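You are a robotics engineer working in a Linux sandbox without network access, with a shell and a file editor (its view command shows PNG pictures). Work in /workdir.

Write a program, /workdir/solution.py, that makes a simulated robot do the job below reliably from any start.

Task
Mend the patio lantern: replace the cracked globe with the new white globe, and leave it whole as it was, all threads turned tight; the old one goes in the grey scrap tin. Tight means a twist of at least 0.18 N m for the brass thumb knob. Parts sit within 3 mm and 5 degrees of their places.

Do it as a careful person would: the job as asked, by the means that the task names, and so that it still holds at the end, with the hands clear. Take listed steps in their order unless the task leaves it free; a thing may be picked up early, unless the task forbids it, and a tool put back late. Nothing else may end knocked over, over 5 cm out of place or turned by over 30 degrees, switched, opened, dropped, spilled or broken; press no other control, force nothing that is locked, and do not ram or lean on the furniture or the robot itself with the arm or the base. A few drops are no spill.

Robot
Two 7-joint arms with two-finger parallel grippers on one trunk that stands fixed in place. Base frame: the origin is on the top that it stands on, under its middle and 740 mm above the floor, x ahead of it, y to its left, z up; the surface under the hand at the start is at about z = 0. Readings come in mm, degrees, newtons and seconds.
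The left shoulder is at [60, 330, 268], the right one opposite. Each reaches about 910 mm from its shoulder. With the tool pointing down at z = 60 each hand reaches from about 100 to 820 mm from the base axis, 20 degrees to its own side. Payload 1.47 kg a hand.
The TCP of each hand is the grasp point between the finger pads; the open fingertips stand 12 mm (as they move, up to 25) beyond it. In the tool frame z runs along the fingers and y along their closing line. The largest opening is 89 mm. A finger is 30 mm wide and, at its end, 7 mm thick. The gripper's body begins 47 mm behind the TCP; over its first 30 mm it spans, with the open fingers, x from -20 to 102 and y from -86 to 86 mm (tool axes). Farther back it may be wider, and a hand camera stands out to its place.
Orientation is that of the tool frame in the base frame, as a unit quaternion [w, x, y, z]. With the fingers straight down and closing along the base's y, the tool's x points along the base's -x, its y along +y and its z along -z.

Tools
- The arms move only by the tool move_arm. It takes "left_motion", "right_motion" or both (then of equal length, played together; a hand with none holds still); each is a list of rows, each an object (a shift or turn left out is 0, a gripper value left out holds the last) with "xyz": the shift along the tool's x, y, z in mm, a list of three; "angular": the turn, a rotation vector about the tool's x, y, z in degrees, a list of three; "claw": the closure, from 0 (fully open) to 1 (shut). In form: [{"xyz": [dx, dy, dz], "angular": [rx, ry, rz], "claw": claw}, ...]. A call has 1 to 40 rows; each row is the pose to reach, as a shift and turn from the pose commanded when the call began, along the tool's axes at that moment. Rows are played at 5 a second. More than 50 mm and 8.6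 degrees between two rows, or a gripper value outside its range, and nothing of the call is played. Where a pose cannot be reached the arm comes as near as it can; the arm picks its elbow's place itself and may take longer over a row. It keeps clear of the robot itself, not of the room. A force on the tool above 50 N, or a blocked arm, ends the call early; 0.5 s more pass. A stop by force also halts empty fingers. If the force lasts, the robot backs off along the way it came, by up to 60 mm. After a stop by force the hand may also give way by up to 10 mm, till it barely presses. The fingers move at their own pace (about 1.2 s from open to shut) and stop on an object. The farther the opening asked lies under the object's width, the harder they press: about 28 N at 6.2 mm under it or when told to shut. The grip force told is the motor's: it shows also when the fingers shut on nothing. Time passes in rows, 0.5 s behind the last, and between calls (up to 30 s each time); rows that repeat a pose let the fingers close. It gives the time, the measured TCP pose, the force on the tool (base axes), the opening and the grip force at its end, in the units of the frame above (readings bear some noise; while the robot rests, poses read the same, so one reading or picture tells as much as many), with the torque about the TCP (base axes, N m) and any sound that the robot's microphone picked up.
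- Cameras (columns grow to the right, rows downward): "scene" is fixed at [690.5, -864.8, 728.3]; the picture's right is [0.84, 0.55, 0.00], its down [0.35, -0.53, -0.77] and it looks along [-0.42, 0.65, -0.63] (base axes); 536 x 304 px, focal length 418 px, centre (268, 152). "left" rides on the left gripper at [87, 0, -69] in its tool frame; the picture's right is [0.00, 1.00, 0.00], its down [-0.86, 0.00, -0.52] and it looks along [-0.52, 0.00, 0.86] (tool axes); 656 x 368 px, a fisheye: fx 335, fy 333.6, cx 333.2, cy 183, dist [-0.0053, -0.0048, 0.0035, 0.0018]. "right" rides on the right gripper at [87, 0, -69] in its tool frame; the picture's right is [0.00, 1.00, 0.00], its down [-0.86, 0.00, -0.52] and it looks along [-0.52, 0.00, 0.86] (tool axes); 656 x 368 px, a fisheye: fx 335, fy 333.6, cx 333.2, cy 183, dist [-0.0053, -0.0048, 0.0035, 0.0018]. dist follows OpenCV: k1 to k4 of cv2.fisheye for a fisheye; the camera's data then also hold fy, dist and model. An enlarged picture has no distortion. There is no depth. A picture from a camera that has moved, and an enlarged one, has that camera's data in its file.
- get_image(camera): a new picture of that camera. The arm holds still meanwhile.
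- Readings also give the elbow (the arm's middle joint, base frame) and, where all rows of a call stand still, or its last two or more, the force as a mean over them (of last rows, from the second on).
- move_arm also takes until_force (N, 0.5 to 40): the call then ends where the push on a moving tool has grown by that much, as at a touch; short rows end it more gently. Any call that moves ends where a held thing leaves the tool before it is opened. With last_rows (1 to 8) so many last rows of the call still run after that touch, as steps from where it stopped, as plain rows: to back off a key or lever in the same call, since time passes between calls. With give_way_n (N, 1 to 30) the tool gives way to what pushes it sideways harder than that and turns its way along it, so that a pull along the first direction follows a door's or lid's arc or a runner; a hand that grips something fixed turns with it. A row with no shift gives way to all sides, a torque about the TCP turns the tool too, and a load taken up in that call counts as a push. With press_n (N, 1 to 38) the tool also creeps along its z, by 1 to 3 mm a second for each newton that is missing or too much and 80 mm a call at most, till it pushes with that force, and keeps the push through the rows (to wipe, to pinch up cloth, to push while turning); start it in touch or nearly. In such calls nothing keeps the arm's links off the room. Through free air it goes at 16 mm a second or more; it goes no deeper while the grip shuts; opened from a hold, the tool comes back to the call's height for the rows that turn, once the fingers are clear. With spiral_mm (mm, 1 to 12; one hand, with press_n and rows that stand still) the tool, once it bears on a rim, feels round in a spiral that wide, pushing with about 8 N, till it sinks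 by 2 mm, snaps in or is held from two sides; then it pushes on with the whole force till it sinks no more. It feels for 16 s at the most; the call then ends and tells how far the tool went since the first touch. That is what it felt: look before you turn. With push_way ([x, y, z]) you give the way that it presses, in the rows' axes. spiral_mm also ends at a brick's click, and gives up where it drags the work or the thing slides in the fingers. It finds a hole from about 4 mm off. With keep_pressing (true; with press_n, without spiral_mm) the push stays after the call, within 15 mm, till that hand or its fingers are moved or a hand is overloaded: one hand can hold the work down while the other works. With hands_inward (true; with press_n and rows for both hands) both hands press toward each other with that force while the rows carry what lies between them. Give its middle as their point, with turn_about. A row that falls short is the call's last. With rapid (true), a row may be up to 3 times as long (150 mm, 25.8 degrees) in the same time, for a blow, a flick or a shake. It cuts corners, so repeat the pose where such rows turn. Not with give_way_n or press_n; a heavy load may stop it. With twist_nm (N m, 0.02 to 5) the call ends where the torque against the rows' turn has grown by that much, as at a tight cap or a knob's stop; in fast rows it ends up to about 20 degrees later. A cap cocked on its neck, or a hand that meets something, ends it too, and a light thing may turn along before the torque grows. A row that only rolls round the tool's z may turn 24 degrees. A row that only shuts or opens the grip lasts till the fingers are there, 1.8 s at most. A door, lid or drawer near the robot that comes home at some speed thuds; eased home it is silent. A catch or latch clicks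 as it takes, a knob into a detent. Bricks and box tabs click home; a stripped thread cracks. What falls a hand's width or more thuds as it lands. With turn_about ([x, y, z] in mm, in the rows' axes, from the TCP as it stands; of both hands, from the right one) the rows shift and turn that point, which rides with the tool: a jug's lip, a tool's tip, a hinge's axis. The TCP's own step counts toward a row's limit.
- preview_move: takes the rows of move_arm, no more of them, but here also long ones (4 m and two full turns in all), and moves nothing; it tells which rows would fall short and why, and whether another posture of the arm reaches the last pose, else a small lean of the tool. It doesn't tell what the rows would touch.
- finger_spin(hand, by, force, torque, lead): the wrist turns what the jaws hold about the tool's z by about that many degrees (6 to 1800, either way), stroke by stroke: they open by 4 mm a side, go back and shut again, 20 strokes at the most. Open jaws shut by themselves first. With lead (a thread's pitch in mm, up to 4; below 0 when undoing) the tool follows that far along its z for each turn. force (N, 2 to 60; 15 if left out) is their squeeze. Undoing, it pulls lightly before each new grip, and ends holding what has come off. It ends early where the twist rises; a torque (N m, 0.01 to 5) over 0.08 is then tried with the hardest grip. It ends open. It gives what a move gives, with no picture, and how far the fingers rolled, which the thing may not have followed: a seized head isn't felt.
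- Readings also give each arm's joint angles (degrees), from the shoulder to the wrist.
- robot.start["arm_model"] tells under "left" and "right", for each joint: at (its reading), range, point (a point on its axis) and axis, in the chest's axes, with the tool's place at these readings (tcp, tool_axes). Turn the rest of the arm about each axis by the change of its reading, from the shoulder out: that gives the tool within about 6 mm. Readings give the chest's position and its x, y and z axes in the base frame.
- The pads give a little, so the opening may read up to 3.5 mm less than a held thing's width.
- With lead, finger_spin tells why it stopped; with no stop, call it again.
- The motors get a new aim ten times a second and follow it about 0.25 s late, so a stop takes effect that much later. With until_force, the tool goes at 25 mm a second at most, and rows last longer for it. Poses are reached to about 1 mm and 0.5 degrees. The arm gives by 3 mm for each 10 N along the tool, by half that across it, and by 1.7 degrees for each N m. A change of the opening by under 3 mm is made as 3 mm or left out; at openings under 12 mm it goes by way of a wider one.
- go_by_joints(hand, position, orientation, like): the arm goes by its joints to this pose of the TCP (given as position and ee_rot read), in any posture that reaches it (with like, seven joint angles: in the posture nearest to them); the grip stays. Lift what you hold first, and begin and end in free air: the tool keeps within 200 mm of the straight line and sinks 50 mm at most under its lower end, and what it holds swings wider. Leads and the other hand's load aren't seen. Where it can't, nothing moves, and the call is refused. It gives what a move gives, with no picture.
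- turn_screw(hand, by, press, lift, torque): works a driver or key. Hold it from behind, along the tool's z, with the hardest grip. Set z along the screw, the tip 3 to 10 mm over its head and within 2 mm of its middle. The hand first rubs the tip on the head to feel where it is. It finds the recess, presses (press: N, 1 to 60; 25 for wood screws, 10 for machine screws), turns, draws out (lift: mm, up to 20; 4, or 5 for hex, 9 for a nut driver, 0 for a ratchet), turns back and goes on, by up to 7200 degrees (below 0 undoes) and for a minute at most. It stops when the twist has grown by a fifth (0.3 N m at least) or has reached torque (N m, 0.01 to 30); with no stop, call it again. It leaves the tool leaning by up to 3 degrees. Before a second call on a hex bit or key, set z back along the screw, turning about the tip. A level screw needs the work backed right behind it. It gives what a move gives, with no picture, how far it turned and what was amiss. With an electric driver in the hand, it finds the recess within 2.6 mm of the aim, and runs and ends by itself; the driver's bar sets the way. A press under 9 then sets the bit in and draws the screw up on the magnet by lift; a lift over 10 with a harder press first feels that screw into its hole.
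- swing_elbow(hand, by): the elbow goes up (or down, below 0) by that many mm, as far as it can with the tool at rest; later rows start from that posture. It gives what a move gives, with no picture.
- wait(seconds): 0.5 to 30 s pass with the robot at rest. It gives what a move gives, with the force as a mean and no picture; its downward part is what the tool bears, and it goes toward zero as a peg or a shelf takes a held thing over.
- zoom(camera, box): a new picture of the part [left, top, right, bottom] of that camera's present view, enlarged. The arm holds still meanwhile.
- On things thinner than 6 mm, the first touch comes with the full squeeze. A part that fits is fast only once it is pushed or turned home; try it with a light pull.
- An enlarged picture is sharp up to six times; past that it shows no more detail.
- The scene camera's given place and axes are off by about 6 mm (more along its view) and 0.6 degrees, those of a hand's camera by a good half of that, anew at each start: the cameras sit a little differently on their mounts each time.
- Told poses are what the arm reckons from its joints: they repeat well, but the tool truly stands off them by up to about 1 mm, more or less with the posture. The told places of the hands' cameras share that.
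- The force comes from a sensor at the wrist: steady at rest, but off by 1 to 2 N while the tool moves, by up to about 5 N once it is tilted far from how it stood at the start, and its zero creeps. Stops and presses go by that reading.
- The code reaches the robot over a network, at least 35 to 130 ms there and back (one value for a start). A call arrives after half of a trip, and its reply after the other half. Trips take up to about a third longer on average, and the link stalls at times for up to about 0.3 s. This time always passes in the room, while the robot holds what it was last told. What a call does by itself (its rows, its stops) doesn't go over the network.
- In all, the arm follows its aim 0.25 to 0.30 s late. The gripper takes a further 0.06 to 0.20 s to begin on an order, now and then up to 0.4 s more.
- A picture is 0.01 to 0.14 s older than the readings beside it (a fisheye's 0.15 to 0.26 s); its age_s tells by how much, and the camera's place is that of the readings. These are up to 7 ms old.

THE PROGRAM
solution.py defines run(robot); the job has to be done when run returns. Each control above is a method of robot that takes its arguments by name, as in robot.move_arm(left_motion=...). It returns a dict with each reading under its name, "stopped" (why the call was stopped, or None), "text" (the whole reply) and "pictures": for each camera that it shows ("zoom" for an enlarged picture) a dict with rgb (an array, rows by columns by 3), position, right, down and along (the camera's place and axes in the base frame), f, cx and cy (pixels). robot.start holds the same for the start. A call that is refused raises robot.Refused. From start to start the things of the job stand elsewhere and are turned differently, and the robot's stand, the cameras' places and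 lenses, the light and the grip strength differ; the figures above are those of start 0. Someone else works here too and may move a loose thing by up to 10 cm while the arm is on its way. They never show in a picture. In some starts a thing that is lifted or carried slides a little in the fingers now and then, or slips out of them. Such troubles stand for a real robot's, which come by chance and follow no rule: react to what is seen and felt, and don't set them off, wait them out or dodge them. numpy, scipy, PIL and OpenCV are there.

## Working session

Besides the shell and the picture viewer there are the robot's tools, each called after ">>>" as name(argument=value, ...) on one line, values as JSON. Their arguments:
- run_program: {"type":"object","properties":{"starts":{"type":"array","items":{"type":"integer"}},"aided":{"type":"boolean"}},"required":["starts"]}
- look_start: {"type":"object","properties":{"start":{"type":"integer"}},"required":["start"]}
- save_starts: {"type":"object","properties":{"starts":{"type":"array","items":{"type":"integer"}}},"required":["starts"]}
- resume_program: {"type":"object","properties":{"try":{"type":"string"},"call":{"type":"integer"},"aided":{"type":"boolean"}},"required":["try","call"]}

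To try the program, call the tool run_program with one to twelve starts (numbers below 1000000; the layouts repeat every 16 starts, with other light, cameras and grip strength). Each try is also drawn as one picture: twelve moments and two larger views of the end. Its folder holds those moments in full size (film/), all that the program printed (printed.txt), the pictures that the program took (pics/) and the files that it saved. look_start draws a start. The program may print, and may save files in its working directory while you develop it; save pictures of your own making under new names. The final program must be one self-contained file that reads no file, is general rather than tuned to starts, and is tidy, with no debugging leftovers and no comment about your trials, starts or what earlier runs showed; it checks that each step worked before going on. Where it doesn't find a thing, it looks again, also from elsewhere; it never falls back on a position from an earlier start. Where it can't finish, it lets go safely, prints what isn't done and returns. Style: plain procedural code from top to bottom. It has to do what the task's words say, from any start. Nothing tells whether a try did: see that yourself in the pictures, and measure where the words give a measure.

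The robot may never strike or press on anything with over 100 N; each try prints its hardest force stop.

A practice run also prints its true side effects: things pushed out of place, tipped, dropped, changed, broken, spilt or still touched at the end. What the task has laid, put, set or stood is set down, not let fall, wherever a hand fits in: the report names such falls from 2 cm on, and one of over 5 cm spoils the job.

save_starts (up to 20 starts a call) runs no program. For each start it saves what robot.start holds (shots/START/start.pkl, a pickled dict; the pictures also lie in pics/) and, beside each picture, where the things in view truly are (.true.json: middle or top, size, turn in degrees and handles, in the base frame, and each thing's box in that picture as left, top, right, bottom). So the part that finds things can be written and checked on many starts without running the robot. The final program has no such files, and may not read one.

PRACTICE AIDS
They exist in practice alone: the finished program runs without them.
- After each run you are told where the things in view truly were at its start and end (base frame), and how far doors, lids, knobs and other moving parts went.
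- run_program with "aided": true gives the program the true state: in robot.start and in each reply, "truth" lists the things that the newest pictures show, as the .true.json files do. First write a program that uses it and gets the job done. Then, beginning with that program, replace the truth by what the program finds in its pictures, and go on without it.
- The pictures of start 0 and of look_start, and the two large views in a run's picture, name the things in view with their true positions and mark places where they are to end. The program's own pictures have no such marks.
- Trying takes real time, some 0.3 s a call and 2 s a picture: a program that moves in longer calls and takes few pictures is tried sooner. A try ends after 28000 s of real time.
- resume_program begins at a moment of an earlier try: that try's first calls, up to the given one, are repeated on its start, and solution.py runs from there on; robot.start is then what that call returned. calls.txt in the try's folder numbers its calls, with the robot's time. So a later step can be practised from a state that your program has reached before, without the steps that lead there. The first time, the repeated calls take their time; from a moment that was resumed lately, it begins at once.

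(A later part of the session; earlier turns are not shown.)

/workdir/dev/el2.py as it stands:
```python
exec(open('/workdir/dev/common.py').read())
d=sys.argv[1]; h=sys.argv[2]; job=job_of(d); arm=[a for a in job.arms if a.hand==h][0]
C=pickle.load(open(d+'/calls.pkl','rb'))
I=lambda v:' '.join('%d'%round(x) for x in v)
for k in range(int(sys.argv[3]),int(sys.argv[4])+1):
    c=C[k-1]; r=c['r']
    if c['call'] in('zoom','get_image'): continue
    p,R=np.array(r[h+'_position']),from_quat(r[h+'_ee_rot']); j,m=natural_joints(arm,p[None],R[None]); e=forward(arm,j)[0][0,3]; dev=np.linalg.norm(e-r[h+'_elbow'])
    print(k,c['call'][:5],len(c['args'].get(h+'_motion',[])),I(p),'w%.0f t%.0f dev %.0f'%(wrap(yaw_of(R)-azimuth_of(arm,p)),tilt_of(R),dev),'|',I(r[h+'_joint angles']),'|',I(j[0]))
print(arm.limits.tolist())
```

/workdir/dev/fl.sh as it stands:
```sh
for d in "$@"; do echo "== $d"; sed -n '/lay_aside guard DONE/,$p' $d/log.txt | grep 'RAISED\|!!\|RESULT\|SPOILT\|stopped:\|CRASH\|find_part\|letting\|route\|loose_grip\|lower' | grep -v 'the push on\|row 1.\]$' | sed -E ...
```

```bash
cd /workdir; for d in runs/023_start{0,5,13,15}; do echo "== $d"; grep 'RAISED\|!!\|RESULT\|SPOILT\|stopped:\|CRASH\|find_part\|letting\|route' $d/log.txt | grep -v 'the push on\|row 1.\]$\|torque grew' | sed -E 's/the commanded pose is now the measured one//; s/ F\[.*//; s/ t[0-9]+ / /; s/\.[0-9]([] ])/\1/g; s/np.float64//g; s/hand out of reach, approached as far as the arm can//' | cut -c1-120 | head -48; done
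```

```text
== runs/023_start0
SPOILT knob 60
#195 find_part True sh0.91 [-0 -0 0] knob err[-0 0 0] tilt 86.0/85
#224 find_part True sh0.91 [0 -0 1] knob err[0 0 -0] tilt 0.0/0
#252 find_part True sh0.93 [0 0 1] knob err[0 0 -1] tilt 0.0/0
#281 find_part True sh0.91 [-0 -0 1] knob err[-0 0 -2] tilt 0.8/0
#309 find_part True sh0.89 [0 0 1] knob err[-0 0 -2] tilt 1.4/0
#338 find_part True sh0.86 [0 -0 1] knob err[-0 0 -2] tilt 1.4/0
RESULT knob 60 knob err[-0 0 -2] tilt 1.4/0
   !! 344 656 ['stopped in row 5 (right hand): the held thing left the tool; ']
#344 lift RAISED Mishap('the guard slipped out', 'guard')
#358 find_part True sh0.94 [-0 -0 1] guard err[-0 -0 -1] tilt 0.1/0
RESULT guard 85 guard err[-0 -0 -1] tilt 0.1/0
SPOILT new globe 70
#380 find_part True sh0.83 [0 -0 -0] new globe err[-0 0 -0] tilt 90.6/90
#402 find_part True sh0.87 [-0 -0 1] new globe err[-0 0 -0] tilt 0.1/180
RESULT new globe 70 new globe err[-0 0 -0] tilt 0.1/180
SPOILT hood 110
#425 find_part True sh0.98 [0 -0 1] hood err[-12 -0 -1] tilt 0.1/0
RESULT hood 110 hood err[-12 -0 -1] tilt 0.1/0
#458 find_part True sh0.69 [0 1 -0] guard err[-187 -71 -9] tilt 90.1/0
SPOILT guard invert
#486 find_part True sh0.73 [-0 0 -1] guard err[-142 -73 -1] tilt 179.9/0
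#519 find_part True sh0.71 [0 -0 0] guard err[-237 168 -9] tilt 90.0/0
#549 find_part True sh0.80 [-0 -0 1] guard err[-214 119 -2] tilt 0.3/0
RESULT guard invert guard err[-214 119 -2] tilt 0.3/0
== runs/023_start5
SPOILT knob 60
#194 go_by_joints RAISED Mishap('go_by_joints was refused: it found no way there; nothing moved')
#217 route to[196 -213 195] n20 cost 16 at 19 ends 0 16.1
#226 find_part True sh0.78 [0 -0 0] knob err[0 -0 -1] tilt 84.1/85
#251 find_part True sh0.79 [0 0 0] knob err[0 0 -0] tilt 81.6/85
#258 go_by_joints RAISED Mishap('go_by_joints was refused: it found no way there; nothing moved')
#259 route to[-220 -147 260] n20 cost 26 at 19 ends 0 26.8
#280 route to[147 -264 195] n12 cost 18 at 11 ends 0 18.4
   !! 284 493 ["right : row 2 (row 2: the arm would meet the robot's body; short by 25 mm and 5 degrees)"]
#284 travel RAISED Mishap('the arm was stopped on its way')
#291 route to[-261 -200 260] n64 cost 62 at 63 ends 0 62.1
#305 route to[147 -274 195] n45 cost 22 at 35 ends 0 17.5
   !! 313 566 ["right : row 5 (row 5: the arm would meet the robot's body; short by 4 mm and 1 degrees)"]
#313 travel RAISED Mishap('the arm was stopped on its way')
#331 route to[-23 -39 195] n6 cost 30 at 5 ends 0 30.4
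   !! 332 600 ["right : row 6 (row 6: the arm would meet the robot's body; short by 17 mm and 0 degrees)"]
#332 travel RAISED Mishap('the arm was stopped on its way')
#335 route to[11 -142 260] n6 cost 7 at 5 ends 0 7.2
#345 route to[7 -25 195] n19 cost 16 at 18 ends 0 16.0
   !! 346 633 ["right : row 19 (row 19: the arm would meet the robot's body; short by 9 mm and 6 degrees)"]
#355 route to[-26 -77 195] n17 cost 16 at 7 ends 0 3.7
#357 route to[27 -122 195] n6 cost 452 at 5 ends 0 452.8
#385 route to[-38 -160 195] n34 cost 642 at 33 ends 0 642.7
#412 find_part False sh0.36 [0 0 1] knob err[195 99 -166] tilt 0.0/27
   !! 444 812 ['right : row 3 (row 3: joint 1 at its end (1 is at the shoulder); short by 25 mm and 3 degrees)']
#444 travel RAISED Mishap('the arm was stopped on its way')
#479 route to[-52 107 195] n48 cost 16 at 27 ends 4 4.5
   !! 486 880 ['right : row 5 (row 5: the arm would meet the other arm; short by 11 mm and 6 degrees)']
#487 route to[34 -31 195] n23 cost 4 at 22 ends 1 4.9
#489 route to[-64 -121 195] n28 cost 4 at 27 ends 2 4.1
#507 find_part True sh0.67 [0 1 0] knob err[100 43 -162] tilt 85.8/28
#507 route to[-85 -4 75] n21 cost 28 at 17 ends 0 16.8
   !! 508 933 ['heard: thud, thud']
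   !! 517 941 ["right : row 7 (row 7: the arm would meet the robot's body; short by 6 mm and 0 degrees)"]
#517 set_right RAISED Mishap('the fingers met something over the knob', 'knob')
#518 route to[-56 -18 260] n24 cost 67 at 23 ends 30 67.9
   !! 527 951 ["right : row 1 (row 1: the arm would meet the robot's body; short by 5 mm and 6 degrees)"]
#527 travel RAISED Mishap('the arm was stopped on its way')
#528 route to[-56 -18 260] n24 cost 67 at 23 ends 31 67.9
#528 go_by_joints RAISED Mishap('go_by_joints was refused: it found no way there; nothing moved')
RESULT FAILED knob 60 go_by_joints was refused: it found no way there; nothing moved
#529 route to[392 -240 107] n53 cost 53 at 6 ends 41 2.2
#529 go_by_joints RAISED Mishap('go_by_joints was refused: it found no way there; nothing moved')
RESULT guard 85 guard err[0 -0 -0] tilt 0.0/0
#530 route to[363 -162 104] n38 cost 48 at 3 ends 36 1.5
#530 go_by_joints RAISED Mishap('go_by_joints was refused: it found no way there; nothing moved')
RESULT new globe 70 new globe err[-1 -0 0] tilt 0.0/0
#531 route to[261 -74 57] n30 cost 76 at 3 ends 39 1.1
== runs/023_start13
#173 lower RAISED Mishap('the guard slipped out', 'guard')
#189 find_part True sh0.88 [-0 -0 1] guard err[0 0 -1] tilt 0.1/0
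SPOILT knob 60
#214 find_part True sh0.95 [0 -0 -1] knob err[0 0 -1] tilt 180.0/180
#240 find_part True sh0.75 [1 -0 0] knob err[-0 -0 -2] tilt 84.6/85
#263 find_part True sh1.02 [0 -0 1] knob err[0 -0 -1] tilt 0.0/0
RESULT knob 60 knob err[0 -0 -1] tilt 0.0/0
SPOILT guard 85
#286 find_part True sh0.67 [0 -0 -0] guard err[0 0 -0] tilt 90.2/90
#309 find_part True sh0.88 [-0 -0 1] guard err[0 0 -1] tilt 0.1/0
RESULT guard 85 guard err[0 0 -1] tilt 0.1/0
#319 route to[56 -156 70] n7 cost 5 at 6 ends 0 5.2
SPOILT new globe 70
#343 find_part True sh0.77 [0 -0 1] new globe err[0 0 -0] tilt 0.1/0
RESULT new globe 70 new globe err[0 0 -0] tilt 0.1/0
SPOILT hood 110
#368 find_part True sh1.00 [0 0 1] hood err[0 0 -0] tilt 0.0/0
RESULT hood 110 hood err[0 0 -0] tilt 0.0/0
   !! 375 871 ['stopped in row 8 (right hand): the held thing left the tool; ']
#375 travel RAISED Mishap('the guard slipped out', 'guard')
#389 find_part True sh0.88 [0 -0 1] guard err[0 0 -1] tilt 0.1/0
RESULT guard invert guard err[0 0 -1] tilt 0.1/0
== runs/023_start15
#15 route to[746 -171 184] n21 cost 4 at 20 ends 0 4.7
SPOILT knob 60
#205 find_part True sh0.83 [0 0 -1] knob err[1 -0 -0] tilt 180.0/180
#228 find_part True sh0.77 [0 1 0] knob err[1 -0 0] tilt 84.7/85
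#253 find_part True sh0.76 [0 -0 1] knob err[1 -0 -1] tilt 0.0/0
RESULT knob 60 knob err[1 -0 -1] tilt 0.0/0
SPOILT guard 85
#283 find_part True sh0.65 [-1 0 0] guard err[0 -0 -0] tilt 90.0/90
#310 find_part True sh0.74 [-0 -0 1] guard err[0 -0 -1] tilt 0.1/0
RESULT guard 85 guard err[0 -0 -1] tilt 0.1/0
#317 route to[584 -60 70] n12 cost 4 at 11 ends 0 4.6
   !! 322 676 ['stopped in row 3 (right hand): the held thing left the tool; ']
#322 travel RAISED Mishap('the new globe slipped out', 'new globe')
#336 find_part True sh0.83 [0 0 0] new globe err[1 -0 0] tilt 89.5/90
#358 find_part True sh0.96 [-0 0 0] new globe err[1 -0 1] tilt 89.6/90
#384 find_part True sh0.92 [-0 -0 1] new globe err[1 -0 1] tilt 0.2/179
RESULT new globe 70 new globe err[1 -0 1] tilt 0.2/179
SPOILT hood 110
#407 find_part True sh0.80 [-0 -0 1] hood err[37 18 -0] tilt 0.1/0
RESULT hood 110 hood err[37 18 -0] tilt 0.1/0
#409 set_right RAISED Mishap('the fingers met something over the guard', 'guard')
#423 find_part True sh0.86 [-0 -0 1] guard err[1 -0 -0] tilt 0.0/0
RESULT guard invert guard err[1 -0 -0] tilt 0.0/0
```

```bash
cd /workdir; grep -h 'go_by_joints off' runs/023_*/log.txt | awk '{print $(NF-2), $NF}' | tr -d '[]' | sort -n | awk '{a[NR]=$0} END {print NR; for(i=1;i<=10;i++) print a[int(NR*i/10)]}'; grep -h 'go_by_joints off' runs/023_start5/log.txt | head -12; sed -n '/SPOILT knob/,/#260/p' runs/023_start5/log.txt | grep -v 'go_by_joints off' | cut -c1-140 | head -30; python3 dev/el2.py runs/023_start5 right 186 197;  sed -n '/SPOILT knob/,/RESULT/p' runs/023_start0/log.txt | grep 'loose_grip\|lower' | cut -c1-110
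```

```text
259
0.3 13
0.5 2
0.9 4
1.2 99
1.7 64
2.3 1
3.3 112
6.4 34
24.1 181
25.6 149
#17 t32 go_by_joints off [0.5 -0.0 0.4] like [1.8] drift 6
#132 t189 go_by_joints off [-0.2 -0.2 0.1] like [0.6] drift 66
#133 t190 go_by_joints off [-0.1 -0.1 0.1] like [0.7] drift 3
#143 t206 go_by_joints off [-0.2 -0.1 -0.1] like [0.4] drift 0
#180 t269 go_by_joints off [0.2 0.2 -0.4] like [0.6] drift 48
#181 t270 go_by_joints off [-0.1 0.1 0.5] like [2.7] drift 8
#183 t275 go_by_joints off [-0.4 0.6 0.4] like [11.8] drift 134
#184 t276 go_by_joints off [0.0 0.1 -0.6] like [24.4] drift 134
#185 t277 go_by_joints off [0.0 0.0 -0.6] like [24.2] drift 134
#186 t278 go_by_joints off [0.0 0.0 -0.6] like [24.2] drift 134
#187 t278 go_by_joints off [0.0 0.0 -0.6] like [24.2] drift 134
#188 t279 go_by_joints off [0.0 0.0 -0.6] like [24.2] drift 134
SPOILT knob 60
trying again: dropped on purpose
#194 t287 go_by_joints RAISED Mishap('go_by_joints was refused: it found no way there; nothing moved')
trying again: go_by_joints was refused: it found no way there; nothing moved
#217 t322 route to[196.3 -213.2 195.0] n20 cost 16.1 at 19 ends 0.0 16.1
#226 t339 find_part True sh0.78 [0.9 -0.3 0.1] knob err[0.7 -0.2 -1.4] tilt 84.1/85
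#226 t339 find_again knob DONE
#226 t339 loose_grip knob [201.2 -210.9 32.4] tilt 1 roll 0.26 then [np.float64(-5.0), -35.0]
#230 t355 settle [0.4 0.4 -0.2]
#231 t356 grasp knob p[201.6 -210.5 32.2] F[-0.3 -0.2 0.4] T0.01 w-60 op26.9
#235 t367 lower knob 11.9/13.5 p[155.5 -56.8 32.6] F[-0.3 0.0 0.3] T0.06 w-30 op26.9
#237 t370 set_right knob DONE
#251 t405 find_part True sh0.79 [0.7 0.7 0.1] knob err[0.7 0.4 -0.3] tilt 81.6/85
#251 t405 find_again knob DONE
#251 t405 loose_grip knob [156.0 -52.1 30.9] tilt -27 roll 0.00 then [np.float64(55.0)]
#256 t423 grasp knob p[156.0 -51.8 31.1] F[0.0 -0.2 0.4] T0.00 w-29 op26.9
#258 t430 go_by_joints RAISED Mishap('go_by_joints was refused: it found no way there; nothing moved')
trying again: go_by_joints was refused: it found no way there; nothing moved
#259 t432 route to[-220.3 -147.8 260.0] n20 cost 26.8 at 19 ends 0.4 26.8
#280 t486 route to[147.8 -264.5 195.0] n12 cost 18.4 at 11 ends 0.0 18.4
   !! 284 493.5 ["right hand out of reach, approached as far as the arm can: row 2 (row 2: the arm would meet the robot's body; short by 25.
#284 t494 travel RAISED Mishap('the arm was stopped on its way')
trying again: the arm was stopped on its way
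#291 t505 route to[-261.1 -200.0 260.0] n64 cost 62.1 at 63 ends 0.0 62.1
#305 t549 route to[147.1 -274.2 195.0] n45 cost 22.0 at 35 ends 0.0 17.5
   !! 313 566.8 ["right hand out of reach, approached as far as the arm can: row 5 (row 5: the arm would meet the robot's body; short by 4.0
#313 t567 travel RAISED Mishap('the arm was stopped on its way')
trying again: the arm was stopped on its way
#331 t592 route to[-23.2 -39.4 195.0] n6 cost 30.4 at 5 ends 0.0 30.4
   !! 332 600.2 ["right hand out of reach, approached as far as the arm can: row 6 (row 6: the arm would meet the robot's body; short by 17.
186 go_by 0 224 -228 59 w-60 t69 dev 135 | 98 7 -2 168 -55 72 175 | -2 -25 108 171 -34 54 158
187 go_by 0 224 -228 59 w-60 t69 dev 135 | 98 7 -2 168 -55 72 175 | -2 -25 108 171 -34 54 158
188 go_by 0 224 -228 59 w-60 t69 dev 135 | 98 7 -2 168 -55 72 175 | -2 -25 108 171 -34 54 158
189 go_by 0 224 -228 59 w-60 t69 dev 135 | 98 7 -2 168 -55 72 175 | -2 -25 108 171 -34 54 158
190 go_by 0 224 -228 59 w-60 t69 dev 135 | 98 7 -2 168 -55 72 175 | -2 -25 108 171 -34 54 158
191 move_ 1 224 -228 59 w-60 t69 dev 134 | 98 7 -2 168 -55 72 175 | -2 -25 108 171 -34 54 158
192 move_ 1 224 -228 59 w-60 t69 dev 134 | 98 7 -2 168 -55 72 175 | -2 -25 108 171 -34 54 158
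193 move_ 8 224 -228 115 w-60 t69 dev 171 | 99 -12 0 172 -49 82 163 | 37 -35 75 175 -23 63 140
194 go_by 0 224 -228 115 w-60 t69 dev 137 | 72 -14 28 172 -46 77 160 | 36 -35 75 175 -23 63 141
195 move_ 1 224 -228 115 w-60 t69 dev 138 | 72 -14 28 172 -46 77 160 | 36 -35 75 175 -23 63 140
196 move_ 2 224 -228 115 w-60 t69 dev 138 | 72 -14 28 172 -46 77 160 | 36 -35 75 175 -23 63 140
197 move_ 12 275 -220 202 w-60 t15 dev 133 | 60 -57 -18 163 -31 72 92 | 30 -55 8 165 -8 64 71
[[-175.0, 175.0], [-116.0, 118.0], [-175.0, 175.0], [-3.0, 181.0], [-175.0, 175.0], [-95.0, 178.0], [-175.0, 175.0]]
#195 t311 loose_grip knob [305.4 -334.5 29.3] tilt 51 roll -0.00 then [np.float64(-35.0)]
#204 t339 lower knob 3.7/3.1 p[260.6 -363.6 29.5] F[-0.4 0.8 1.1] T0.10 w42 op26.9
#224 t375 loose_grip knob [252.5 -371.7 29.8] tilt -15 roll -0.00 then [np.float64(-15.0)]
#233 t399 lower knob -0.3/0.0 p[252.2 -372.2 29.6] F[0.0 -0.1 0.7] T0.00 w15 op26.9
#252 t440 loose_grip knob [252.5 -371.9 29.8] tilt -15 roll 0.00 then [np.float64(-15.0)]
#261 t465 lower knob -0.7/0.0 p[252.4 -372.2 30.0] F[0.3 -0.1 0.2] T-0.01 w15 op26.9
#281 t508 loose_grip knob [252.0 -371.2 30.1] tilt -15 roll -0.01 then [np.float64(-15.0)]
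#290 t533 lower knob -2.3/0.0 p[251.7 -371.5 30.2] F[0.2 -0.2 0.0] T0.00 w14 op26.9
#309 t574 loose_grip knob [250.6 -371.0 29.5] tilt -11 roll 0.01 then [np.float64(-10.0)]
#318 t599 lower knob -1.8/0.0 p[275.1 -322.6 29.6] F[0.1 -0.2 0.5] T-0.02 w14 op26.9
```

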